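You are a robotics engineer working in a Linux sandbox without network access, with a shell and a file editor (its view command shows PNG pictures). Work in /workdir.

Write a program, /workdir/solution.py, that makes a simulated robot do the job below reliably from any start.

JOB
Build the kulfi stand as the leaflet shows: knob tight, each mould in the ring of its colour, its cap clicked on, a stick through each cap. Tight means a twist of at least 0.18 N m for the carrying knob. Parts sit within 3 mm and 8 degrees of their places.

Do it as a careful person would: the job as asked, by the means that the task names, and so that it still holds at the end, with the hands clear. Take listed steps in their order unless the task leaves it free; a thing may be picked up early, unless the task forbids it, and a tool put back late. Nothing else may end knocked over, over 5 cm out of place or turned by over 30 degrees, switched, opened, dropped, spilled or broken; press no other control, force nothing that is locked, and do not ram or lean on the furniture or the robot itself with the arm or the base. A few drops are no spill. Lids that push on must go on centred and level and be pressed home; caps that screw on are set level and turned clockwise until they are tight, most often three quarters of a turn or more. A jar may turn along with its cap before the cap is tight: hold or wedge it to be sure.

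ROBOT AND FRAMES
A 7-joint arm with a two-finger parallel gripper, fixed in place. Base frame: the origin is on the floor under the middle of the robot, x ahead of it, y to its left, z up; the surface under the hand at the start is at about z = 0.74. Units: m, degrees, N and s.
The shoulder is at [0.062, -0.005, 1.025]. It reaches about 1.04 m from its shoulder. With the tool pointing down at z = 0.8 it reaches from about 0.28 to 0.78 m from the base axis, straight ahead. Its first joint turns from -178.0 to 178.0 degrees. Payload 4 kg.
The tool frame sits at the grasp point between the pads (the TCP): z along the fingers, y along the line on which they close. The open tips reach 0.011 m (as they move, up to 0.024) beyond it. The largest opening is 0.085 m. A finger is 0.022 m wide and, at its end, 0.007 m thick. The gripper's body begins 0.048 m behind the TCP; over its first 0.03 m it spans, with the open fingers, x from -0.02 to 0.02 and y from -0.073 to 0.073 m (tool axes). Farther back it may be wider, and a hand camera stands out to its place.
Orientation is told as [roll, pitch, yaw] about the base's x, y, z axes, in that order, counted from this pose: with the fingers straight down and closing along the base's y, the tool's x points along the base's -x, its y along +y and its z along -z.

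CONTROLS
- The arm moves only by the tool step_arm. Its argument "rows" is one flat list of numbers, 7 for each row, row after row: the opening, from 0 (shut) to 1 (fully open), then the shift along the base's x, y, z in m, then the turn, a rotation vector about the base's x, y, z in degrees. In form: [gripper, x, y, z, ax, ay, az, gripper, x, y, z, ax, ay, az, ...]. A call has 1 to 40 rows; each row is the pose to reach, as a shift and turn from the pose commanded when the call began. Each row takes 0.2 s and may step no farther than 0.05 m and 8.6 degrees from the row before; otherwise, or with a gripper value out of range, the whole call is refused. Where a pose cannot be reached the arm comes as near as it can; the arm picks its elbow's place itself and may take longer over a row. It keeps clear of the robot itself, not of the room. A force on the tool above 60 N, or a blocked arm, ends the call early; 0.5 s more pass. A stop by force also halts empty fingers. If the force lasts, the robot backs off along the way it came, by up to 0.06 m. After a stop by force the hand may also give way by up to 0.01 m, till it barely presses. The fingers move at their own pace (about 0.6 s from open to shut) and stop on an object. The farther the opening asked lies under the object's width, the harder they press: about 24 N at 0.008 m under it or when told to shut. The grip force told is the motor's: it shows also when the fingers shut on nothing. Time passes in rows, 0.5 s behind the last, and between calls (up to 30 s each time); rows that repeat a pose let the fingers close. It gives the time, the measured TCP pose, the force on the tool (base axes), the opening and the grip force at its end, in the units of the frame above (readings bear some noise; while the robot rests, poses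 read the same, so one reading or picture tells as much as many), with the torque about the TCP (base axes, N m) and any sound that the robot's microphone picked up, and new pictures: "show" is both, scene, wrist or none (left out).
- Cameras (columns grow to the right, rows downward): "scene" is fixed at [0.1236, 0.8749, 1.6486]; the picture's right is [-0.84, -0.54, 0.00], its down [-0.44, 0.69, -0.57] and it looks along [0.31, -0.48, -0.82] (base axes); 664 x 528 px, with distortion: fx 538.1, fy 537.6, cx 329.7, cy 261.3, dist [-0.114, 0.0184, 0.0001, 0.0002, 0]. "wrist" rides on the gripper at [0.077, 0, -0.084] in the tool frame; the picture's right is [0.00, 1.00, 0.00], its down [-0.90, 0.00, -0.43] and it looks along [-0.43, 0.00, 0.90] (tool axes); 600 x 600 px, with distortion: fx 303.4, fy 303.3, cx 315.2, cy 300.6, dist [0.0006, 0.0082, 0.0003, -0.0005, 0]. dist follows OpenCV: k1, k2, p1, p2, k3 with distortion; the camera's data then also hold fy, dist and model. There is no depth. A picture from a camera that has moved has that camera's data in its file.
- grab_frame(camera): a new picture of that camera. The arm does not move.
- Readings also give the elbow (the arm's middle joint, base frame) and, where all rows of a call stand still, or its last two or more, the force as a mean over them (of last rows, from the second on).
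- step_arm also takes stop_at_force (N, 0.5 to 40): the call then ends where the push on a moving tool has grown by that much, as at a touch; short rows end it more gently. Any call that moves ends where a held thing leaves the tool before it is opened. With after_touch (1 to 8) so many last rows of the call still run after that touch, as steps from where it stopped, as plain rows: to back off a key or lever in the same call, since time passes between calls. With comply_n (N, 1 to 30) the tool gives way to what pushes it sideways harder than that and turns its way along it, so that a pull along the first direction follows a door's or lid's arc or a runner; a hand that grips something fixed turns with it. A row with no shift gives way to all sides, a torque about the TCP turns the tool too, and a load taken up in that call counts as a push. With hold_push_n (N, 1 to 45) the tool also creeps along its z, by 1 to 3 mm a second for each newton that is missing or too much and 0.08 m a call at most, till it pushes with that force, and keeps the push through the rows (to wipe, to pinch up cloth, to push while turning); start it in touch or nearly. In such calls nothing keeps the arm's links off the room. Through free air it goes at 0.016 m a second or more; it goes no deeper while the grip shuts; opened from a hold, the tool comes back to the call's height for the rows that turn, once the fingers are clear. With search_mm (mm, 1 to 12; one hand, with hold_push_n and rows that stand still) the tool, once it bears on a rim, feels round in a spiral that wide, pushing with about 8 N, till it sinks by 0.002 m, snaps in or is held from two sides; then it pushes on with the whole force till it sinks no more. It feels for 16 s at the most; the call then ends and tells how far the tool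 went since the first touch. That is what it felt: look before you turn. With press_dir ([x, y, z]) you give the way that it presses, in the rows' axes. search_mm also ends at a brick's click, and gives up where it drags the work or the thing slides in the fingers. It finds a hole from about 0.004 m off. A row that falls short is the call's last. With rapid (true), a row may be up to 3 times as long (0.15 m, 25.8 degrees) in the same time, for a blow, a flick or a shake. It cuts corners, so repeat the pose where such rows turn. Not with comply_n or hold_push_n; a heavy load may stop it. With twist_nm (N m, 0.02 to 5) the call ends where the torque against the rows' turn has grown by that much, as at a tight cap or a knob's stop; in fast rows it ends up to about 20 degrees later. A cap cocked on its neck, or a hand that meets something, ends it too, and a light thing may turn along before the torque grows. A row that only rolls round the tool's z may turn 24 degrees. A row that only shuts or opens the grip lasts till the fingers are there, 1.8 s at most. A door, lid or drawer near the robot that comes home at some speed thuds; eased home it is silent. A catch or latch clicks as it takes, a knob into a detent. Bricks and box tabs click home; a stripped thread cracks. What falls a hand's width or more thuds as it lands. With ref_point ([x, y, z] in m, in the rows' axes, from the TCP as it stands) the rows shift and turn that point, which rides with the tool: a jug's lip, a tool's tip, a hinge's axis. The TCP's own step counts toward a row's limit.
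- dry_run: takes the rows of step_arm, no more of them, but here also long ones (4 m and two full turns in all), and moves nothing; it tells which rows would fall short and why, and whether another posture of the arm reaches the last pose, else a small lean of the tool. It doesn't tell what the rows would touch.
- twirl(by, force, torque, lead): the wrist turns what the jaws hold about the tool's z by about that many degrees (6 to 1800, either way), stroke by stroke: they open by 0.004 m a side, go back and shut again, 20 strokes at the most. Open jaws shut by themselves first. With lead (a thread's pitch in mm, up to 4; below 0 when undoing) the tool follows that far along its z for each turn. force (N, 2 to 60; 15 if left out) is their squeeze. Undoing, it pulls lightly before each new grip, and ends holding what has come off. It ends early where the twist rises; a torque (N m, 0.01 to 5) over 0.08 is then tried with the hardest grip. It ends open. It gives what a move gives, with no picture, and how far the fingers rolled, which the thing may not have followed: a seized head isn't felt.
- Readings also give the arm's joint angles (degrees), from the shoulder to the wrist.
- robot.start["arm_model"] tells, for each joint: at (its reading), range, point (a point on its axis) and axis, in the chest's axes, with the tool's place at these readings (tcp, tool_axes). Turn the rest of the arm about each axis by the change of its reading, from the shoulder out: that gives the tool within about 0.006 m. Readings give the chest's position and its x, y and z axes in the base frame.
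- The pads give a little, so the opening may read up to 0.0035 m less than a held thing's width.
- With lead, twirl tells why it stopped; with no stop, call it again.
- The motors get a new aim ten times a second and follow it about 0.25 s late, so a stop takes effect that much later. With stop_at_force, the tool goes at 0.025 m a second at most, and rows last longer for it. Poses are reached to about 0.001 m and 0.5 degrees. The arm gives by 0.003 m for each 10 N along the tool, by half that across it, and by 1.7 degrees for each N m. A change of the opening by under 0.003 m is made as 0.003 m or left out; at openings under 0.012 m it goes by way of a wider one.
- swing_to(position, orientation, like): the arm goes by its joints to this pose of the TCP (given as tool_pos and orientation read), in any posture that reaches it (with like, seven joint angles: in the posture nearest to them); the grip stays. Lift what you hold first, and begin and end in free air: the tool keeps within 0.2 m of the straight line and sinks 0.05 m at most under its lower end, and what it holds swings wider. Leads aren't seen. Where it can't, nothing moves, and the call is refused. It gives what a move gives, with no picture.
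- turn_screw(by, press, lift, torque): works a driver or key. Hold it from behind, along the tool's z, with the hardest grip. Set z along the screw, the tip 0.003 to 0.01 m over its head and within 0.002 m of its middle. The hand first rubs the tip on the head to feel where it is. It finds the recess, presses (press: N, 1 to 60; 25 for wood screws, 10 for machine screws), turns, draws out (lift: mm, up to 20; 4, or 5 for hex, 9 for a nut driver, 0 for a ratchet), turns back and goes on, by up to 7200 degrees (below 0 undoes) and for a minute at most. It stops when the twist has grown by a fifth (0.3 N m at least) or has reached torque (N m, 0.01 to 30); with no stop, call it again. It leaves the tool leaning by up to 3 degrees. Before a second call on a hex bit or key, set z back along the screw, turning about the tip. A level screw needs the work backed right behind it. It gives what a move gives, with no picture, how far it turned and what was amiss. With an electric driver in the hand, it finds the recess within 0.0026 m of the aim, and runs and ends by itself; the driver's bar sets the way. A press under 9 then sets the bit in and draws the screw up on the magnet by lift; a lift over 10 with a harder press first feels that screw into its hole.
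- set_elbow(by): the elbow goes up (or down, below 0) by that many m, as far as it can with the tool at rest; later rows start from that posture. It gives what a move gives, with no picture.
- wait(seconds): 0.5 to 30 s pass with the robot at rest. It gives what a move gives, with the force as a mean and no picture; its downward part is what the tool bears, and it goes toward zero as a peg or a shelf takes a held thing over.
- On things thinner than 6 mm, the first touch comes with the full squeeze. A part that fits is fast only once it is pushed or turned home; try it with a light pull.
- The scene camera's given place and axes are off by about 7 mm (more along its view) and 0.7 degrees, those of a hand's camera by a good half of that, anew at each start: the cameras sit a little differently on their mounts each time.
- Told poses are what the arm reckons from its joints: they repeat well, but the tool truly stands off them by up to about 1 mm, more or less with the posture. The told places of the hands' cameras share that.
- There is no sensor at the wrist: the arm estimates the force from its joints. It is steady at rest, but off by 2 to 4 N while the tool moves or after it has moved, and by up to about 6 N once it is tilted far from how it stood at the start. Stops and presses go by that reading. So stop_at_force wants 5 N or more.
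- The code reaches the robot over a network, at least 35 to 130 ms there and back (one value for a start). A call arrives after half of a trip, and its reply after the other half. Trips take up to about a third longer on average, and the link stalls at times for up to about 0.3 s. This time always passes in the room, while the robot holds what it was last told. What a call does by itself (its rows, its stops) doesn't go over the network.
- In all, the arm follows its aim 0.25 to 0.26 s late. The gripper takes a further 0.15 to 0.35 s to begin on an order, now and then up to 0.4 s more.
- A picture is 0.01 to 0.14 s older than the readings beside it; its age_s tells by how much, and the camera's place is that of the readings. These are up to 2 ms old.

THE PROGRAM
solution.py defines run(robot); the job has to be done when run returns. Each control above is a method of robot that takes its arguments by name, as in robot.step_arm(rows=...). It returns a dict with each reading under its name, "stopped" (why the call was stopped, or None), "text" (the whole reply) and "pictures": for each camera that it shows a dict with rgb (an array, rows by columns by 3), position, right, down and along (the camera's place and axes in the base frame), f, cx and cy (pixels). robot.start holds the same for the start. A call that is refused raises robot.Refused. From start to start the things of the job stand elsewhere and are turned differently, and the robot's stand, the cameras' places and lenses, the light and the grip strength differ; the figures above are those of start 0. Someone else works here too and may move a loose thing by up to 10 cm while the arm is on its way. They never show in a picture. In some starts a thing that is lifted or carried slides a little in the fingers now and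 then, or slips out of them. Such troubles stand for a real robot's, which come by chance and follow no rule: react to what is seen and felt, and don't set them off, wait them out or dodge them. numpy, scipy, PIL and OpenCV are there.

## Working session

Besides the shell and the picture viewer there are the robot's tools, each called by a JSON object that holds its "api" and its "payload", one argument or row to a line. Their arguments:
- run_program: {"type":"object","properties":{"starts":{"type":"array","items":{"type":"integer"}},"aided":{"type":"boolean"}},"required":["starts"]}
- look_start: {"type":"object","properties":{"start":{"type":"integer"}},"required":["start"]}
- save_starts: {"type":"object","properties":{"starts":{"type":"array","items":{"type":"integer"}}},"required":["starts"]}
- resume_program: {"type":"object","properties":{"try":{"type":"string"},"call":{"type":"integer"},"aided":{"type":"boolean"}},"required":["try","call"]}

Start 0 reads:
time: 0.0
tool_pos: [0.4787, 0.2576, 1.0683]
orientation: [0.0, 0.0, 0.0]
force: [0.0, 0.0, 0.0]
ft_torque: [0.0, 0.0, 0.0]
width: 0.0853
gripper_force: 0.1
joint angles: [18.0, 26.9, -22.9, 69.4, 10.2, 85.5, 140.5]
elbow: [0.2409, 0.053, 1.401]
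chest position: [-0.0001, -0.0, 1.0249]
chest axes: [[1.0, 0.0004, 0.0], [-0.0004, 1.0, 0.0], [0.0, 0.0, 1.0]]
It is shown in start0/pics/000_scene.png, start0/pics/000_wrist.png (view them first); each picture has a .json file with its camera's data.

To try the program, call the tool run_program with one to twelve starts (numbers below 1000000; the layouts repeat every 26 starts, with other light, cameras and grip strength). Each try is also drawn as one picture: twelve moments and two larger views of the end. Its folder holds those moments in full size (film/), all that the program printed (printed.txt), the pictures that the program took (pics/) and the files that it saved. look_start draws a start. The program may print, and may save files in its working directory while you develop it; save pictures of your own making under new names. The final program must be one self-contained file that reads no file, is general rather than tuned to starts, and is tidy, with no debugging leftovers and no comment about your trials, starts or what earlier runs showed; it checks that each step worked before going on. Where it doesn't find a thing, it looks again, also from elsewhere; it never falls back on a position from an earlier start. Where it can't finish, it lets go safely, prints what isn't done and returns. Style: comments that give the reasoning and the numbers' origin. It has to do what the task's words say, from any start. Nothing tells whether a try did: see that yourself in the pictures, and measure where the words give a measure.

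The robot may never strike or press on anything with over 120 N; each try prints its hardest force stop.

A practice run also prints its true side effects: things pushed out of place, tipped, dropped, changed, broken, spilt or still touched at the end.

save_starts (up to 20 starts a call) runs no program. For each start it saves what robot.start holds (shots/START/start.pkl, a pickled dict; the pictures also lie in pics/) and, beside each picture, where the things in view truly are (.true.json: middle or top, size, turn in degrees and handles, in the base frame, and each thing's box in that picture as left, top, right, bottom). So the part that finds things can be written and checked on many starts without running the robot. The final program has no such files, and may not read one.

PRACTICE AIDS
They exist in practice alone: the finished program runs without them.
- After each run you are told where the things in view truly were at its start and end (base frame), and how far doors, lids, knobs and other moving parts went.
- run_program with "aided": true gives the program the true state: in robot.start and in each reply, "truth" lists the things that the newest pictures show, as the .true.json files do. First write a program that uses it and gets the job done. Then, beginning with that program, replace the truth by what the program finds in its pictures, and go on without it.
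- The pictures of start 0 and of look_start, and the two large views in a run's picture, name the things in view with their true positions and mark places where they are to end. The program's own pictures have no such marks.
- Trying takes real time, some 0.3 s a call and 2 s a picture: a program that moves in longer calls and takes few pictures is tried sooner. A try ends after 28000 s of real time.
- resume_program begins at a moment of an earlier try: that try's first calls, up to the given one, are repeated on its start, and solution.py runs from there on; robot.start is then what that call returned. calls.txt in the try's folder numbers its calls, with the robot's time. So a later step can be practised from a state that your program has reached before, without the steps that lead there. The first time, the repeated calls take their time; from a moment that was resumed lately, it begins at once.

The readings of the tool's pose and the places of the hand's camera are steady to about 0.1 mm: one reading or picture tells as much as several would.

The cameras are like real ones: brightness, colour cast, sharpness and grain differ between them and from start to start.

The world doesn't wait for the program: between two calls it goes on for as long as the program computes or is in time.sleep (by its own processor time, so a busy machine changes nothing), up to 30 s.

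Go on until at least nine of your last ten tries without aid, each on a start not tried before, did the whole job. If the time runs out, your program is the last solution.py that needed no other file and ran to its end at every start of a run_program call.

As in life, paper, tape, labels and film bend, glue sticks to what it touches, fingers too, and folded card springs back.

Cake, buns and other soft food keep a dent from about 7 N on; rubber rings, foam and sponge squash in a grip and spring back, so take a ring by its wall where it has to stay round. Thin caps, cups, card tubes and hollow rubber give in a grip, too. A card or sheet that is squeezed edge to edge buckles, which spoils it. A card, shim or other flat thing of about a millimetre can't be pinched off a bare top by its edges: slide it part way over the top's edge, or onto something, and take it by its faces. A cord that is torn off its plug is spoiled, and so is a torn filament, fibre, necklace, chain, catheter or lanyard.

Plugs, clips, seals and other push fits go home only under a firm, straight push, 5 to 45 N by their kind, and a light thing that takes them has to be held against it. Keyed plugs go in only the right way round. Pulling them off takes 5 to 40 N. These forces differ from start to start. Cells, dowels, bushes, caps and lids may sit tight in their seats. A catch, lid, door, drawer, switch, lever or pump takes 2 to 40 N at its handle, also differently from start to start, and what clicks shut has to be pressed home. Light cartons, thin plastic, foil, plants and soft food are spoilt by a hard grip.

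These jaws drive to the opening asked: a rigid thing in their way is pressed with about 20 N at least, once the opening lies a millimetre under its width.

```bash
cd /workdir; ls -laR . | head -50; cat start0/pics/*.json; nproc; free -g; python3 -V
```

```text
.:
total 16
drwxr-xr-x  4 agent agent 4096 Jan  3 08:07 .
drwxr-xr-x 22 root  root  4096 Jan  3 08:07 ..
drwxr-xr-x  2 agent agent 4096 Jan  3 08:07 pics
drwxr-xr-x  3 agent agent 4096 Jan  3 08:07 start0

./pics:
total 8
drwxr-xr-x 2 agent agent 4096 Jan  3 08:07 .
drwxr-xr-x 4 agent agent 4096 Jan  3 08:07 ..

./start0:
total 12
drwxr-xr-x 3 agent agent 4096 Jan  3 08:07 .
drwxr-xr-x 4 agent agent 4096 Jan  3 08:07 ..
drwxr-xr-x 2 agent agent 4096 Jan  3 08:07 pics

./start0/pics:
total 1088
drwxr-xr-x 2 agent agent   4096 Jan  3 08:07 .
drwxr-xr-x 3 agent agent   4096 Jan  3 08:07 ..
-rw-r--r-- 1 agent agent    275 Jan  1  1970 000_scene.json
-rw-r--r-- 1 agent agent 576198 Jan  1  1970 000_scene.png
-rw-r--r-- 1 agent agent    275 Jan  1  1970 000_wrist.json
-rw-r--r-- 1 agent agent 517085 Jan  1  1970 000_wrist.png
{"position": [0.1236, 0.8749, 1.6486], "right": [-0.8413, -0.5406, 0.0], "down": [-0.4426, 0.6888, -0.5743], "along": [0.3104, -0.4831, -0.8187], "f": 538.1, "cx": 329.7, "cy": 261.3, "fy": 537.6, "dist": [-0.114, 0.0184, 0.0001, 0.0002, 0], "model": "radial", "age_s": 0.07}{"position": [0.4009, 0.2584, 1.1533], "right": [0.0006, 1.0, -0.0002], "down": [0.9026, -0.0004, 0.4303], "along": [0.4303, -0.0004, -0.9026], "f": 303.4, "cx": 315.2, "cy": 300.6, "fy": 303.3, "dist": [0.0006, 0.0082, 0.0003, -0.0005, 0], "model": "radial", "age_s": 0.095}2
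               total        used        free      shared  buff/cache   available
Mem:               3           0           3           0           0           3
Swap:              0           0           0
Python 3.13.15
```

View /workdir/start0/pics/000_scene.png

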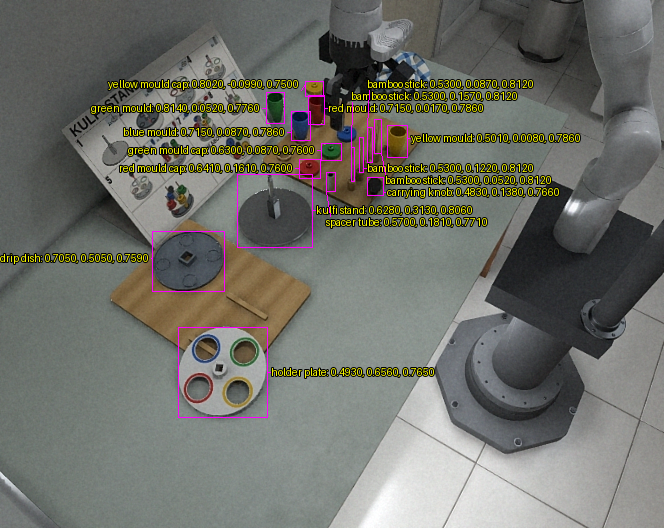

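View /workdir/start0/pics/000_wrist.png

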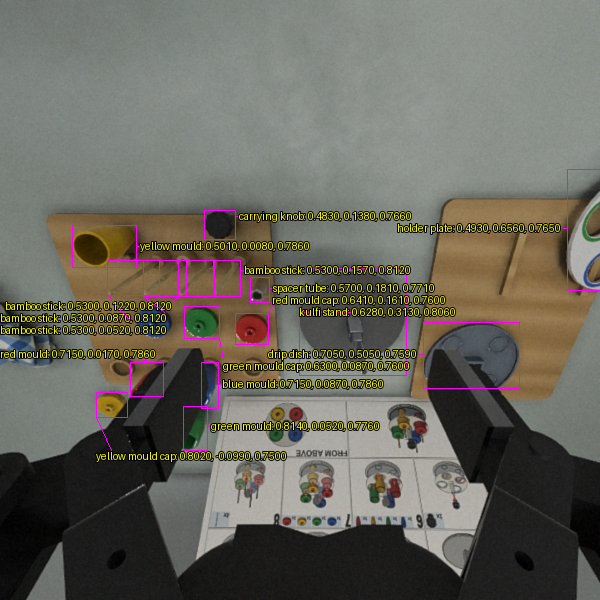

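{"api": "save_starts", "payload": {
  "starts": [0,1,2,3,4,5,6,7,8,9,10,11,12,13,14,15,16,17,18,19]
}}

```text
shots/0: start.pkl, pics/000_scene.true.json, pics/000_wrist.true.json
shots/1: start.pkl, pics/000_scene.true.json, pics/000_wrist.true.json
shots/2: start.pkl, pics/000_scene.true.json, pics/000_wrist.true.json
shots/3: start.pkl, pics/000_scene.true.json, pics/000_wrist.true.json
shots/4: start.pkl, pics/000_scene.true.json, pics/000_wrist.true.json
shots/5: start.pkl, pics/000_scene.true.json, pics/000_wrist.true.json
shots/6: start.pkl, pics/000_scene.true.json, pics/000_wrist.true.json
shots/7: start.pkl, pics/000_scene.true.json, pics/000_wrist.true.json
shots/8: start.pkl, pics/000_scene.true.json, pics/000_wrist.true.json
shots/9: start.pkl, pics/000_scene.true.json, pics/000_wrist.true.json
shots/10: start.pkl, pics/000_scene.true.json, pics/000_wrist.true.json
shots/11: start.pkl, pics/000_scene.true.json, pics/000_wrist.true.json
shots/12: start.pkl, pics/000_scene.true.json, pics/000_wrist.true.json
shots/13: start.pkl, pics/000_scene.true.json, pics/000_wrist.true.json
shots/14: start.pkl, pics/000_scene.true.json, pics/000_wrist.true.json
shots/15: start.pkl, pics/000_scene.true.json, pics/000_wrist.true.json
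shots/16: start.pkl, pics/000_scene.true.json, pics/000_wrist.true.json
shots/17: start.pkl, pics/000_scene.true.json, pics/000_wrist.true.json
shots/18: start.pkl, pics/000_scene.true.json, pics/000_wrist.true.json
shots/19: start.pkl, pics/000_scene.true.json, pics/000_wrist.true.json
```

{"api": "look_start", "payload": {
  "start": 1
}}

```text
time: 0.0
tool_pos: [0.3096, 0.3393, 1.0907]
orientation: [0.0, 0.0, 0.1]
force: [0.0, 0.0, 0.0]
ft_torque: [0.0, 0.0, 0.0]
width: 0.0851
gripper_force: 0.0
joint angles: [52.2, 15.0, -1.7, 80.7, 0.5, 84.3, 126.2]
elbow: [0.131, 0.0818, 1.4311]
chest position: [0.0001, -0.0001, 1.0248]
chest axes: [[1.0, 0.0004, 0.0], [-0.0004, 1.0, 0.0], [0.0, 0.0, 1.0]]
pictures: runs/002_start1/pics/000_scene.png, runs/002_start1/pics/000_wrist.png
```

```bash
cd /workdir; ls -R shots/0; cat shots/0/pics/000_scene.true.json; echo; cat shots/0/pics/000_wrist.true.json; python3 -c "
import pickle
d=pickle.load(open('shots/0/start.pkl','rb'))
for k,v in d.items():
    if k=='pictures':
        for c,p in v.items():
            print(c,{a:(b if a!='rgb' else b.shape) for a,b in p.items()})
    else: print(k,v)
"; pip list 2>/dev/null
```

```text
shots/0:
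pics
start.pkl

shots/0/pics:
000_scene.json
000_scene.png
000_scene.true.json
000_wrist.json
000_wrist.png
000_wrist.true.json
{"time_s": 0.0, "things": [{"name": "kulfi stand", "centre": [0.628, 0.313, 0.806], "size": [0.16, 0.16, 0.133], "yaw": -90.0, "tilt": 0, "foot_top_z": [0.74, 0.873], "box": [237, 174, 312, 247]}, {"name": "drip dish", "centre": [0.705, 0.505, 0.759], "size": [0.146, 0.146, 0.018], "yaw": -90.0, "tilt": 0, "foot_top_z": [0.75, 0.768], "box": [152, 231, 224, 291]}, {"name": "holder plate", "centre": [0.493, 0.656, 0.765], "size": [0.16, 0.16, 0.019], "yaw": -154.0, "tilt": 11, "foot_top_z": [0.735, 0.795], "box": [178, 327, 267, 417]}, {"name": "spacer tube", "centre": [0.57, 0.181, 0.771], "size": [0.018, 0.018, 0.043], "yaw": -17.0, "tilt": 0, "foot_top_z": [0.75, 0.793], "box": [326, 172, 335, 191]}, {"name": "red mould", "centre": [0.715, 0.017, 0.786], "size": [0.041, 0.041, 0.072], "yaw": -90.0, "tilt": 0, "foot_top_z": [0.75, 0.822], "box": [308, 95, 324, 124]}, {"name": "bamboo stick", "centre": [0.53, 0.157, 0.812], "size": [0.006, 0.006, 0.125], "yaw": -90.0, "tilt": 0, "foot_top_z": [0.75, 0.875], "box": [351, 147, 354, 181]}, {"name": "yellow mould", "centre": [0.501, 0.008, 0.786], "size": [0.041, 0.041, 0.072], "yaw": -6.0, "tilt": 0, "foot_top_z": [0.75, 0.822], "box": [387, 125, 407, 157]}, {"name": "bamboo stick", "centre": [0.53, 0.122, 0.812], "size": [0.006, 0.006, 0.125], "yaw": -90.0, "tilt": 0, "foot_top_z": [0.75, 0.875], "box": [359, 137, 363, 172]}, {"name": "green mould", "centre": [0.814, 0.052, 0.776], "size": [0.041, 0.041, 0.072], "yaw": -56.0, "tilt": 0, "foot_top_z": [0.74, 0.812], "box": [266, 92, 284, 123]}, {"name": "bamboo stick", "centre": [0.53, 0.087, 0.812], "size": [0.006, 0.006, 0.125], "yaw": -90.0, "tilt":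 0, "foot_top_z": [0.75, 0.875], "box": [367, 127, 372, 162]}, {"name": "blue mould", "centre": [0.715, 0.087, 0.786], "size": [0.041, 0.041, 0.072], "yaw": -90.0, "tilt": 0, "foot_top_z": [0.75, 0.822], "box": [291, 111, 310, 140]}, {"name": "bamboo stick", "centre": [0.53, 0.052, 0.812], "size": [0.006, 0.006, 0.125], "yaw": -90.0, "tilt": 0, "foot_top_z": [0.75, 0.875], "box": [374, 119, 381, 153]}, {"name": "carrying knob", "centre": [0.483, 0.138, 0.766], "size": [0.034, 0.034, 0.032], "yaw": -63.0, "tilt": 0, "foot_top_z": [0.75, 0.782], "box": [367, 177, 383, 195]}, {"name": "red mould cap", "centre": [0.641, 0.161, 0.76], "size": [0.048, 0.048, 0.02], "yaw": -94.0, "tilt": 0, "foot_top_z": [0.75, 0.77], "box": [299, 159, 320, 178]}, {"name": "yellow mould cap", "centre": [0.802, -0.099, 0.75], "size": [0.048, 0.048, 0.02], "yaw": -114.0, "tilt": 0, "foot_top_z": [0.74, 0.76], "box": [305, 81, 323, 96]}, {"name": "green mould cap", "centre": [0.63, 0.087, 0.76], "size": [0.048, 0.048, 0.02], "yaw": -90.0, "tilt": 0, "foot_top_z": [0.75, 0.77], "box": [321, 143, 341, 160]}]}
{"time_s": 0.0, "things": [{"name": "kulfi stand", "centre": [0.628, 0.313, 0.806], "size": [0.16, 0.16, 0.133], "yaw": -90.0, "tilt": 0, "foot_top_z": [0.74, 0.873], "box": [299, 268, 406, 375]}, {"name": "drip dish", "centre": [0.705, 0.505, 0.759], "size": [0.146, 0.146, 0.018], "yaw": -90.0, "tilt": 0, "foot_top_z": [0.75, 0.768], "box": [423, 322, 519, 388]}, {"name": "holder plate", "centre": [0.493, 0.656, 0.765], "size": [0.16, 0.16, 0.019], "yaw": -154.0, "tilt": 11, "foot_top_z": [0.735, 0.795], "box": [567, 169, 631, 290]}, {"name": "spacer tube", "centre": [0.57, 0.181, 0.771], "size": [0.018, 0.018, 0.043], "yaw": -17.0, "tilt": 0, "foot_top_z": [0.75, 0.793], "box": [250, 277, 269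, 302]}, {"name": "red mould", "centre": [0.715, 0.017, 0.786], "size": [0.041, 0.041, 0.072], "yaw": -90.0, "tilt": 0, "foot_top_z": [0.75, 0.822], "box": [130, 362, 163, 396]}, {"name": "bamboo stick", "centre": [0.53, 0.157, 0.812], "size": [0.006, 0.006, 0.125], "yaw": -90.0, "tilt": 0, "foot_top_z": [0.75, 0.875], "box": [213, 260, 240, 296]}, {"name": "yellow mould", "centre": [0.501, 0.008, 0.786], "size": [0.041, 0.041, 0.072], "yaw": -6.0, "tilt": 0, "foot_top_z": [0.75, 0.822], "box": [72, 225, 136, 267]}, {"name": "bamboo stick", "centre": [0.53, 0.122, 0.812], "size": [0.006, 0.006, 0.125], "yaw": -90.0, "tilt": 0, "foot_top_z": [0.75, 0.875], "box": [178, 260, 214, 296]}, {"name": "green mould", "centre": [0.814, 0.052, 0.776], "size": [0.041, 0.041, 0.072], "yaw": -56.0, "tilt": 0, "foot_top_z": [0.74, 0.812], "box": [183, 406, 207, 450]}, {"name": "bamboo stick", "centre": [0.53, 0.087, 0.812], "size": [0.006, 0.006, 0.125], "yaw": -90.0, "tilt": 0, "foot_top_z": [0.75, 0.875], "box": [143, 260, 186, 296]}, {"name": "blue mould", "centre": [0.715, 0.087, 0.786], "size": [0.041, 0.041, 0.072], "yaw": -90.0, "tilt": 0, "foot_top_z": [0.75, 0.822], "box": [201, 362, 218, 408]}, {"name": "bamboo stick", "centre": [0.53, 0.052, 0.812], "size": [0.006, 0.006, 0.125], "yaw": -90.0, "tilt": 0, "foot_top_z": [0.75, 0.875], "box": [107, 260, 159, 295]}, {"name": "carrying knob", "centre": [0.483, 0.138, 0.766], "size": [0.034, 0.034, 0.032], "yaw": -63.0, "tilt": 0, "foot_top_z": [0.75, 0.782], "box": [204, 210, 235, 239]}, {"name": "red mould cap", "centre": [0.641, 0.161, 0.76], "size": [0.048, 0.048, 0.02], "yaw": -94.0, "tilt": 0, "foot_top_z": [0.75, 0.77], "box": [235, 313, 268, 344]}, {"name": "yellow mould cap", "centre": [0.802, -0.099, 0.75], "size": [0.048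, 0.048, 0.02], "yaw": -114.0, "tilt": 0, "foot_top_z": [0.74, 0.76], "box": [96, 392, 127, 417]}, {"name": "green mould cap", "centre": [0.63, 0.087, 0.76], "size": [0.048, 0.048, 0.02], "yaw": -90.0, "tilt": 0, "foot_top_z": [0.75, 0.77], "box": [184, 306, 219, 338]}]}stopped None
text time: 0.0
tool_pos: [0.4787, 0.2576, 1.0683]
orientation: [0.0, 0.0, 0.0]
force: [0.0, 0.0, 0.0]
ft_torque: [0.0, 0.0, 0.0]
width: 0.0853
gripper_force: 0.1
joint angles: [18.0, 26.9, -22.9, 69.4, 10.2, 85.5, 140.5]
elbow: [0.2409, 0.053, 1.401]
chest position: [-0.0001, -0.0, 1.0249]
chest axes: [[1.0, 0.0004, 0.0], [-0.0004, 1.0, 0.0], [0.0, 0.0, 1.0]]
time 0.0
tool_pos [0.4787, 0.2576, 1.0683]
orientation [0.0, 0.0, 0.0]
force [0.0, 0.0, 0.0]
ft_torque [0.0, 0.0, 0.0]
width 0.0853
gripper_force 0.1
joint angles [18.0, 26.9, -22.9, 69.4, 10.2, 85.5, 140.5]
elbow [0.2409, 0.053, 1.401]
chest position [-0.0001, -0.0, 1.0249]
chest axes [[1.0, 0.0004, 0.0], [-0.0004, 1.0, 0.0], [0.0, 0.0, 1.0]]
scene {'position': array([0.1236, 0.8749, 1.6486]), 'right': array([-0.8413, -0.5406,  0.    ]), 'down': array([-0.4426,  0.6888, -0.5743]), 'along': array([ 0.3104, -0.4831, -0.8187]), 'f': 538.1, 'cx': 329.7, 'cy': 261.3, 'fy': 537.6, 'dist': array([-1.14e-01,  1.84e-02,  1.00e-04,  2.00e-04,  0.00e+00]), 'model': 'radial', 'age_s': 0.07, 'rgb': (528, 664, 3)}
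wrist {'position': array([0.4009, 0.2584, 1.1533]), 'right': array([ 6.e-04,  1.e+00, -2.e-04]), 'down': array([ 9.026e-01, -4.000e-04,  4.303e-01]), 'along': array([ 4.303e-01, -4.000e-04, -9.026e-01]), 'f': 303.4, 'cx': 315.2, 'cy': 300.6, 'fy': 303.3, 'dist': array([ 0.0006,  0.0082,  0.0003, -0.0005,  0.    ]), 'model': 'radial', 'age_s': 0.095, 'rgb': (600, 600, 3)}
arm_model {'at': [18.04, 26.94, -22.92, 69.42, 10.2, 85.55, 140.49], 'range': [[-175.0, 175.0], [-126.0, 126.0], [-175.0, 175.0], [2.0, 145.0], [-175.0, 175.0], [-117.0, 117.0], [-175.0, 175.0]], 'point': [[0.06, 0.0, -0.1284], [0.0617, -0.0051, 0.0], [0.1543, 0.0183, 0.1876], [0.241, 0.0528, 0.3762], [0.3974, 0.1898, 0.3612], [0.4788, 0.2571, 0.3531], [0.4788, 0.2573, 0.1856]], 'axis': [[0.0, 0.0, 1.0], [-0.3097, 0.9508, 0.0], [-0.4308, -0.1403, -0.8915], [-0.6153, 0.7683, 0.1764], [-0.7694, -0.634, 0.0773], [-0.6359, 0.7718, -0.0001], [-0.0004, -0.0002, 1.0]], 'slides': [False, False, False, False, False, False, False], 'tcp': [0.4788, 0.2573, 0.0436], 'tool_axes': [[-1.0, 0.0003, -0.0004], [0.0003, 1.0, 0.0002], [0.0004, 0.0002, -1.0]]}
```

View /workdir/runs/002_start1/pics/000_scene.png

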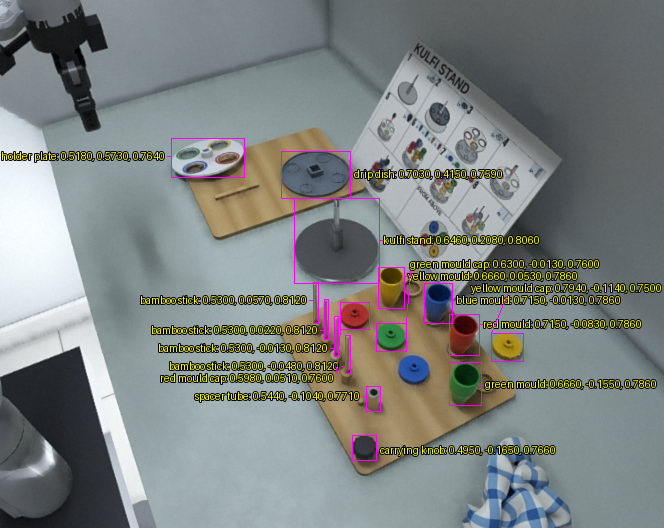

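View /workdir/runs/002_start1/pics/000_wrist.png

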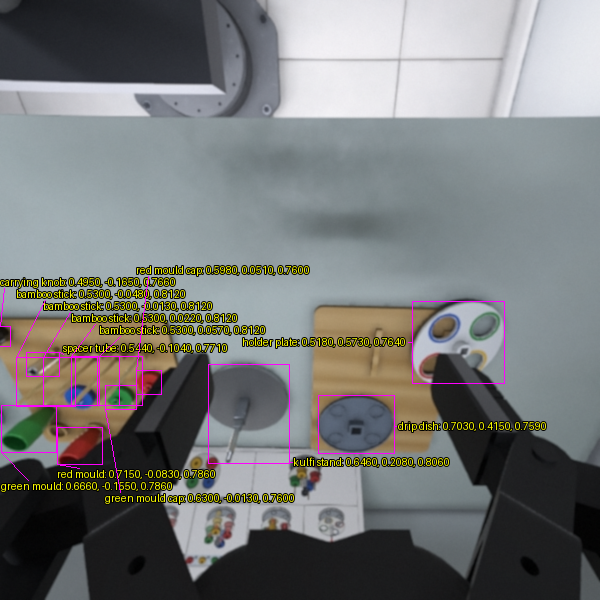

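{"api": "save_starts", "payload": {
  "starts": [20,21,22,23,24,25]
}}

```text
shots/20: start.pkl, pics/000_scene.true.json, pics/000_wrist.true.json
shots/21: start.pkl, pics/000_scene.true.json, pics/000_wrist.true.json
shots/22: start.pkl, pics/000_scene.true.json, pics/000_wrist.true.json
shots/23: start.pkl, pics/000_scene.true.json, pics/000_wrist.true.json
shots/24: start.pkl, pics/000_scene.true.json, pics/000_wrist.true.json
shots/25: start.pkl, pics/000_scene.true.json, pics/000_wrist.true.json
```

```bash
cd /workdir; mkdir -p v; cat > mont.py <<'E'
import cv2, numpy as np, sys
def mont(files, out, cols=3, scale=1.0, labels=None):
    ims=[cv2.imread(f) if isinstance(f,str) else f for f in files]
    h=max(i.shape[0] for i in ims); w=max(i.shape[1] for i in ims)
    rows=(len(ims)+cols-1)//cols
    M=np.zeros((rows*h,cols*w,3),np.uint8)
    for k,i in enumerate(ims):
        r,c=divmod(k,cols); M[r*h:r*h+i.shape[0],c*w:c*w+i.shape[1]]=i
        if labels: cv2.putText(M,str(labels[k]),(c*w+5,r*h+22),0,0.7,(0,255,255),2)
    if scale!=1: M=cv2.resize(M,None,fx=scale,fy=scale,interpolation=cv2.INTER_AREA if scale<1 else cv2.INTER_CUBIC)
    cv2.imwrite(out,M)
if __name__=='__main__':
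    mont(sys.argv[4:],sys.argv[1],int(sys.argv[2]),float(sys.argv[3]),[f.split('/')[-1][:-4] for f in sys.argv[4:]])
E
python3 -c "
from mont import *
for a in range(0,26,9):
    s=list(range(a,min(a+9,26)))
    mont([f'shots/{i}/pics/000_scene.png' for i in s],f'v/sc{a}.png',3,1,s)
import json,pickle
for i in range(26):
    d=pickle.load(open(f'shots/{i}/start.pkl','rb'))
    print('==',i,d['tool_pos'],d['orientation'],d['joint angles'],d['chest position'],d['pictures']['scene']['position'],d['pictures']['wrist']['f'],d['pictures']['wrist']['rgb'].shape)
    seen={}
    for c in ('scene','wrist'):
        for t in json.load(open(f'shots/{i}/pics/000_{c}.true.json'))['things']:
            seen[(t['name'],tuple(t['centre']))]=t
    if i<6:
      for k in sorted(seen):
        t=seen[k]; print('  ',t['name'],t['centre'],t['size'],t['yaw'],t['tilt'],t['foot_top_z'],[x for x in t if x not in ('name','centre','size','yaw','tilt','foot_top_z','box')])
"
```

```text
== 0 [0.4787, 0.2576, 1.0683] [0.0, 0.0, 0.0] [18.0, 26.9, -22.9, 69.4, 10.2, 85.5, 140.5] [-0.0001, -0.0, 1.0249] [0.1236 0.8749 1.6486] 303.4 (600, 600, 3)
   bamboo stick [0.53, 0.052, 0.812] [0.006, 0.006, 0.125] -90.0 0 [0.75, 0.875] []
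   bamboo stick [0.53, 0.087, 0.812] [0.006, 0.006, 0.125] -90.0 0 [0.75, 0.875] []
   bamboo stick [0.53, 0.122, 0.812] [0.006, 0.006, 0.125] -90.0 0 [0.75, 0.875] []
   bamboo stick [0.53, 0.157, 0.812] [0.006, 0.006, 0.125] -90.0 0 [0.75, 0.875] []
   blue mould [0.715, 0.087, 0.786] [0.041, 0.041, 0.072] -90.0 0 [0.75, 0.822] []
   carrying knob [0.483, 0.138, 0.766] [0.034, 0.034, 0.032] -63.0 0 [0.75, 0.782] []
   drip dish [0.705, 0.505, 0.759] [0.146, 0.146, 0.018] -90.0 0 [0.75, 0.768] []
   green mould [0.814, 0.052, 0.776] [0.041, 0.041, 0.072] -56.0 0 [0.74, 0.812] []
   green mould cap [0.63, 0.087, 0.76] [0.048, 0.048, 0.02] -90.0 0 [0.75, 0.77] []
   holder plate [0.493, 0.656, 0.765] [0.16, 0.16, 0.019] -154.0 11 [0.735, 0.795] []
   kulfi stand [0.628, 0.313, 0.806] [0.16, 0.16, 0.133] -90.0 0 [0.74, 0.873] []
   red mould [0.715, 0.017, 0.786] [0.041, 0.041, 0.072] -90.0 0 [0.75, 0.822] []
   red mould cap [0.641, 0.161, 0.76] [0.048, 0.048, 0.02] -94.0 0 [0.75, 0.77] []
   spacer tube [0.57, 0.181, 0.771] [0.018, 0.018, 0.043] -17.0 0 [0.75, 0.793] []
   yellow mould [0.501, 0.008, 0.786] [0.041, 0.041, 0.072] -6.0 0 [0.75, 0.822] []
   yellow mould cap [0.802, -0.099, 0.75] [0.048, 0.048, 0.02] -114.0 0 [0.74, 0.76] []
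== 1 [0.3096, 0.3393, 1.0907] [0.0, 0.0, 0.1] [52.2, 15.0, -1.7, 80.7, 0.5, 84.3, 126.2] [0.0001, -0.0001, 1.0248] [ 0.3076 -0.4414  1.5454] 303.4 (600, 600, 3)
   bamboo stick [0.53, -0.048, 0.812] [0.006, 0.006, 0.125] -90.0 0 [0.75, 0.875] []
   bamboo stick [0.53, -0.013, 0.812] [0.006, 0.006, 0.125] -90.0 0 [0.75, 0.875] []
   bamboo stick [0.53, 0.022, 0.812] [0.006, 0.006, 0.125] -90.0 0 [0.75, 0.875] []
   bamboo stick [0.53, 0.057, 0.812] [0.006, 0.006, 0.125] -90.0 0 [0.75, 0.875] []
   blue mould [0.715, -0.013, 0.786] [0.041, 0.041, 0.072] -90.0 0 [0.75, 0.822] []
   carrying knob [0.495, -0.165, 0.766] [0.034, 0.034, 0.032] 64.0 0 [0.75, 0.782] []
   drip dish [0.703, 0.415, 0.759] [0.146, 0.146, 0.018] -91.0 0 [0.75, 0.768] []
   green mould [0.666, -0.155, 0.786] [0.041, 0.041, 0.072] -180.0 0 [0.75, 0.822] []
   green mould cap [0.63, -0.013, 0.76] [0.048, 0.048, 0.02] -90.0 0 [0.75, 0.77] []
   holder plate [0.518, 0.573, 0.764] [0.16, 0.16, 0.019] 87.0 11 [0.739, 0.789] []
   kulfi stand [0.646, 0.208, 0.806] [0.16, 0.16, 0.133] -89.0 0 [0.74, 0.873] []
   red mould [0.715, -0.083, 0.786] [0.041, 0.041, 0.072] -90.0 0 [0.75, 0.822] []
   red mould cap [0.598, 0.051, 0.76] [0.048, 0.048, 0.02] -179.0 0 [0.75, 0.77] []
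   spacer tube [0.544, -0.104, 0.771] [0.018, 0.018, 0.043] -9.0 0 [0.75, 0.793] []
   yellow mould [0.666, 0.053, 0.786] [0.041, 0.041, 0.072] 119.0 0 [0.75, 0.822] []
   yellow mould cap [0.794, -0.114, 0.75] [0.048, 0.048, 0.02] -10.0 0 [0.74, 0.76] []
== 2 [0.3285, 0.3564, 1.0076] [0.1, -0.1, 0.0] [50.0, 20.8, -4.0, 88.1, 1.5, 71.1, 125.8] [-0.0001, -0.0001, 1.0248] [ 0.2341 -0.5243  1.4299] 303.4 (600, 600, 3)
   bamboo stick [0.53, 0.002, 0.812] [0.006, 0.006, 0.125] -90.0 0 [0.75, 0.875] []
   bamboo stick [0.53, 0.037, 0.812] [0.006, 0.006, 0.125] -90.0 0 [0.75, 0.875] []
   bamboo stick [0.53, 0.072, 0.812] [0.006, 0.006, 0.125] -90.0 0 [0.75, 0.875] []
   bamboo stick [0.53, 0.107, 0.812] [0.006, 0.006, 0.125] -90.0 0 [0.75, 0.875] []
   blue mould [0.715, 0.037, 0.786] [0.041, 0.041, 0.072] -90.0 0 [0.75, 0.822] []
   carrying knob [0.485, 0.016, 0.766] [0.034, 0.034, 0.032] -143.0 0 [0.75, 0.782] []
   drip dish [0.702, 0.465, 0.759] [0.146, 0.146, 0.018] -89.0 0 [0.75, 0.768] []
   green mould [0.673, -0.115, 0.786] [0.041, 0.041, 0.072] 40.0 0 [0.75, 0.822] []
   green mould cap [0.63, 0.037, 0.76] [0.048, 0.048, 0.02] -90.0 0 [0.75, 0.77] []
   holder plate [0.534, 0.533, 0.767] [0.16, 0.16, 0.019] -89.0 0 [0.758, 0.777] []
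   kulfi stand [0.657, 0.247, 0.806] [0.16, 0.16, 0.133] -87.0 0 [0.74, 0.873] []
   red mould [0.715, -0.033, 0.786] [0.041, 0.041, 0.072] -90.0 0 [0.75, 0.822] []
   red mould cap [0.607, 0.103, 0.76] [0.048, 0.048, 0.02] 172.0 0 [0.75, 0.77] []
   spacer tube [0.495, -0.058, 0.771] [0.018, 0.018, 0.043] -145.0 0 [0.75, 0.793] []
   yellow mould [0.715, 0.107, 0.786] [0.041, 0.041, 0.072] -90.0 0 [0.75, 0.822] []
   yellow mould cap [0.805, -0.119, 0.75] [0.048, 0.048, 0.02] -146.0 0 [0.74, 0.76] []
== 3 [-0.1197, -0.3566, 1.0642] [0.0, 0.0, -0.1] [-115.0, 12.4, 2.4, 88.9, -0.5, 78.7, -62.6] [0.0, -0.0, 1.0248] [-0.8893  0.2808  1.8328] 303.4 (600, 600, 3)
   bamboo stick [0.052, -0.48, 0.812] [0.006, 0.006, 0.125] -180.0 0 [0.75, 0.875] []
   bamboo stick [0.087, -0.48, 0.812] [0.006, 0.006, 0.125] 180.0 0 [0.75, 0.875] []
   bamboo stick [0.122, -0.48, 0.812] [0.006, 0.006, 0.125] -180.0 0 [0.75, 0.875] []
   bamboo stick [0.157, -0.48, 0.812] [0.006, 0.006, 0.125] 180.0 0 [0.75, 0.875] []
   blue mould [0.087, -0.696, 0.786] [0.041, 0.041, 0.072] 9.0 0 [0.75, 0.822] []
   carrying knob [0.064, -0.436, 0.766] [0.034, 0.034, 0.032] 154.0 0 [0.75, 0.782] []
   drip dish [0.505, -0.655, 0.759] [0.146, 0.146, 0.018] -180.0 0 [0.75, 0.768] []
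   green mould [-0.038, -0.737, 0.776] [0.041, 0.041, 0.072] 159.0 0 [0.74, 0.812] []
   green mould cap [0.087, -0.58, 0.76] [0.048, 0.048, 0.02] 180.0 0 [0.75, 0.77] []
   holder plate [0.639, -0.438, 0.766] [0.16, 0.16, 0.019] -117.0 10 [0.742, 0.79] []
   kulfi stand [0.306, -0.593, 0.806] [0.16, 0.16, 0.133] -5.0 0 [0.74, 0.873] []
   red mould [0.017, -0.665, 0.786] [0.041, 0.041, 0.072] -180.0 0 [0.75, 0.822] []
   red mould cap [0.157, -0.58, 0.76] [0.048, 0.048, 0.02] 180.0 0 [0.75, 0.77] []
   spacer tube [0.114, -0.518, 0.771] [0.018, 0.018, 0.043] 37.0 0 [0.75, 0.793] []
   yellow mould [0.157, -0.665, 0.786] [0.041, 0.041, 0.072] 180.0 0 [0.75, 0.822] []
   yellow mould cap [-0.053, -0.58, 0.76] [0.048, 0.048, 0.02] 180.0 0 [0.75, 0.77] []
== 4 [0.3649, 0.2795, 1.0221] [0.0, 0.1, 0.0] [36.2, 16.3, -8.1, 92.0, 2.4, 72.0, 135.3] [-0.0, -0.0, 1.0248] [ 0.164  -0.3738  1.5089] 303.4 (600, 600, 3)
   bamboo stick [0.53, -0.048, 0.812] [0.006, 0.006, 0.125] -90.0 0 [0.75, 0.875] []
   bamboo stick [0.53, -0.013, 0.812] [0.006, 0.006, 0.125] -90.0 0 [0.75, 0.875] []
   bamboo stick [0.53, 0.022, 0.812] [0.006, 0.006, 0.125] -90.0 0 [0.75, 0.875] []
   bamboo stick [0.53, 0.057, 0.812] [0.006, 0.006, 0.125] -90.0 0 [0.75, 0.875] []
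   blue mould [0.512, -0.104, 0.786] [0.041, 0.041, 0.072] -177.0 0 [0.75, 0.822] []
   carrying knob [0.571, -0.175, 0.766] [0.034, 0.034, 0.032] 105.0 0 [0.75, 0.782] []
   drip dish [0.705, 0.405, 0.759] [0.146, 0.146, 0.018] -90.0 0 [0.75, 0.768] []
   green mould [0.791, -0.063, 0.776] [0.041, 0.041, 0.072] -37.0 0 [0.74, 0.812] []
   green mould cap [0.63, -0.013, 0.76] [0.048, 0.048, 0.02] -90.0 0 [0.75, 0.77] []
   holder plate [0.511, 0.481, 0.767] [0.16, 0.16, 0.019] 101.0 0 [0.758, 0.777] []
   kulfi stand [0.66, 0.215, 0.806] [0.16, 0.16, 0.133] -90.0 0 [0.74, 0.873] []
   red mould [0.715, -0.083, 0.786] [0.041, 0.041, 0.072] -90.0 0 [0.75, 0.822] []
   red mould cap [0.636, 0.075, 0.76] [0.048, 0.048, 0.02] 114.0 0 [0.75, 0.77] []
   spacer tube [0.518, 0.093, 0.771] [0.018, 0.018, 0.043] -109.0 0 [0.75, 0.793] []
   yellow mould [0.567, 0.064, 0.786] [0.041, 0.041, 0.072] 93.0 0 [0.75, 0.822] []
   yellow mould cap [0.654, -0.184, 0.76] [0.048, 0.048, 0.02] 173.0 0 [0.75, 0.77] []
== 5 [0.3225, -0.3095, 1.0692] [0.0, 0.0, -0.1] [-48.7, 13.2, 1.4, 87.0, -0.3, 79.8, -129.9] [-0.0002, 0.0001, 1.0248] [-0.3027 -0.7205  1.4949] 303.4 (600, 600, 3)
   bamboo stick [0.235, -0.586, 0.812] [0.006, 0.006, 0.125] -135.0 0 [0.75, 0.875] []
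   bamboo stick [0.259, -0.561, 0.812] [0.006, 0.006, 0.125] -135.0 0 [0.75, 0.875] []
   bamboo stick [0.284, -0.536, 0.812] [0.006, 0.006, 0.125] -135.0 0 [0.75, 0.875] []
   bamboo stick [0.309, -0.511, 0.812] [0.006, 0.006, 0.125] -135.0 0 [0.75, 0.875] []
   blue mould [0.41, -0.651, 0.786] [0.041, 0.041, 0.072] -83.0 0 [0.75, 0.822] []
   carrying knob [0.06, -0.728, 0.756] [0.034, 0.034, 0.032] 162.0 180 [0.74, 0.772] []
   drip dish [0.682, -0.374, 0.759] [0.146, 0.146, 0.018] -135.0 0 [0.75, 0.768] []
   green mould [0.397, -0.775, 0.776] [0.041, 0.041, 0.072] -13.0 0 [0.74, 0.812] []
   green mould cap [0.283, -0.668, 0.76] [0.048, 0.048, 0.02] 140.0 0 [0.75, 0.77] []
   holder plate [0.626, -0.169, 0.767] [0.16, 0.16, 0.019] -137.0 0 [0.758, 0.777] []
   kulfi stand [0.491, -0.477, 0.806] [0.16, 0.16, 0.133] -135.0 0 [0.74, 0.873] []
   red mould [0.341, -0.741, 0.786] [0.041, 0.041, 0.072] -135.0 0 [0.75, 0.822] []
   red mould cap [0.38, -0.582, 0.76] [0.048, 0.048, 0.02] -135.0 0 [0.75, 0.77] []
   spacer tube [0.287, -0.58, 0.771] [0.018, 0.018, 0.043] 16.0 0 [0.75, 0.793] []
   yellow mould [0.366, -0.462, 0.758] [0.041, 0.041, 0.072] 170.0 78 [0.726, 0.79] []
   yellow mould cap [0.196, -0.761, 0.758] [0.048, 0.048, 0.02] -151.0 23 [0.737, 0.779] []
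== 6 [0.5095, -0.171, 1.0459] [0.0, 0.0, 0.1] [4.0, 26.8, 40.8, 77.0, -17.3, 82.4, -144.0] [0.0002, 0.0, 1.0248] [0.2422 0.7769 1.6319] 303.4 (600, 600, 3)
== 7 [0.4441, 0.3129, 1.0592] [0.0, 0.0, 0.1] [36.4, 26.0, -4.4, 70.5, 2.0, 83.6, 139.5] [0.0001, 0.0, 1.0247] [ 0.17   -0.3526  1.4523] 303.4 (600, 600, 3)
== 8 [0.4497, 0.2013, 1.0574] [0.0, 0.0, 0.0] [4.1, 21.4, -34.0, 81.8, 11.9, 80.4, 141.8] [0.0001, -0.0, 1.0247] [ 0.2753 -0.5248  1.5064] 303.4 (600, 600, 3)
== 9 [0.3363, 0.3137, 1.0919] [0.0, 0.0, 0.0] [46.4, 14.5, -2.7, 81.1, 0.7, 84.4, 130.9] [0.0, 0.0001, 1.0248] [ 0.1508 -0.597   1.7859] 303.4 (600, 600, 3)
== 10 [0.3619, -0.2636, 1.0752] [0.0, 0.0, 0.0] [-31.6, 12.4, 12.5, 87.2, -2.7, 80.8, -135.8] [0.0001, -0.0, 1.0249] [0.2441 0.8032 1.6519] 303.4 (600, 600, 3)
== 11 [0.3162, 0.334, 1.0553] [0.0, 0.0, 0.0] [50.8, 15.7, -2.0, 86.3, 0.6, 78.0, 127.2] [0.0002, 0.0001, 1.0246] [ 0.1631 -0.4182  1.8662] 303.4 (600, 600, 3)
== 12 [0.3571, -0.278, 0.9905] [0.0, 0.0, 0.1] [-37.8, 16.4, 7.2, 97.7, -2.2, 66.0, -134.4] [-0.0, 0.0, 1.0249] [0.2349 0.7325 1.6441] 303.4 (600, 600, 3)
== 13 [0.4272, -0.0052, 1.0634] [0.0, -0.1, 0.0] [120.4, -40.4, 77.4, 95.9, 39.4, 93.5, 136.1] [0.0, 0.0, 1.0249] [ 0.305  -0.5054  1.4868] 303.4 (600, 600, 3)
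== 14 [0.4815, -0.2514, 1.0397] [0.0, 0.1, 0.1] [-9.7, 27.6, 35.3, 75.4, -15.7, 81.9, -135.8] [-0.0001, 0.0, 1.0249] [-0.061  -0.5488  1.675 ] 303.4 (600, 600, 3)
== 15 [0.3624, 0.283, 1.0864] [0.0, 0.0, 0.1] [37.5, 14.3, -7.2, 82.6, 1.8, 83.2, 135.3] [-0.0001, 0.0, 1.0248] [ 0.0739 -0.305   1.5096] 303.4 (600, 600, 3)
== 16 [0.4162, -0.2349, 1.0931] [0.0, 0.0, 0.0] [-13.7, 16.2, 27.7, 80.0, -7.5, 85.6, -139.0] [0.0, 0.0, 1.0249] [0.1548 0.8222 1.4896] 303.4 (600, 600, 3)
== 17 [0.4851, 0.0271, 1.0026] [0.0, -0.1, 0.0] [-41.6, 48.1, -90.2, 91.1, 48.1, 89.4, 130.7] [-0.0, 0.0, 1.0247] [0.151  0.7949 1.6225] 303.4 (600, 600, 3)
== 18 [0.4698, -0.1056, 1.0335] [0.0, 0.0, 0.0] [22.1, 21.0, 52.1, 90.4, -16.9, 76.9, -148.0] [-0.0, -0.0002, 1.025] [0.2495 0.7696 1.683 ] 303.4 (600, 600, 3)
== 19 [0.4329, -0.1555, 1.0908] [-0.1, 0.0, 0.0] [-1.4, 12.9, 27.9, 84.7, -6.0, 83.9, -150.7] [0.0001, 0.0001, 1.0247] [ 0.0235 -0.3679  1.4043] 303.4 (600, 600, 3)
== 20 [0.0481, -0.4404, 1.0376] [-0.1, 0.1, 0.0] [-91.1, 18.7, 0.7, 85.3, -0.2, 75.9, -88.2] [-0.0001, -0.0, 1.0248] [0.8365 0.0615 1.9443] 303.4 (600, 600, 3)
== 21 [0.1875, -0.4198, 1.02] [0.0, 0.0, 0.0] [-72.8, 19.2, 0.7, 88.0, -0.2, 72.8, -106.5] [-0.0001, 0.0, 1.0248] [ 0.8994 -0.0545  1.5247] 303.4 (600, 600, 3)
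== 22 [0.3719, -0.3054, 1.0122] [0.0, 0.0, 0.0] [-42.1, 19.1, 3.4, 89.5, -1.2, 71.3, -134.3] [0.0001, -0.0001, 1.0246] [0.1743 0.5874 1.5975] 303.4 (600, 600, 3)
== 23 [0.4967, -0.2209, 1.0455] [0.0, 0.0, 0.0] [-6.0, 27.0, 34.6, 75.0, -15.1, 82.4, -140.3] [-0.0, 0.0001, 1.0247] [ 0.0042 -0.4193  1.4508] 303.4 (600, 600, 3)
== 24 [0.2236, -0.4015, 1.0082] [0.0, 0.0, 0.0] [-66.6, 19.0, 1.8, 90.5, -0.6, 70.5, -111.4] [-0.0002, 0.0, 1.0248] [-0.3776 -0.0548  1.9088] 303.4 (600, 600, 3)
== 25 [0.4941, -0.0891, 0.9938] [0.0, 0.0, 0.0] [18.2, 24.3, 43.9, 91.5, -17.6, 71.3, -151.1] [-0.0, 0.0, 1.0248] [ 0.1539 -0.7465  1.8353] 303.4 (600, 600, 3)
```

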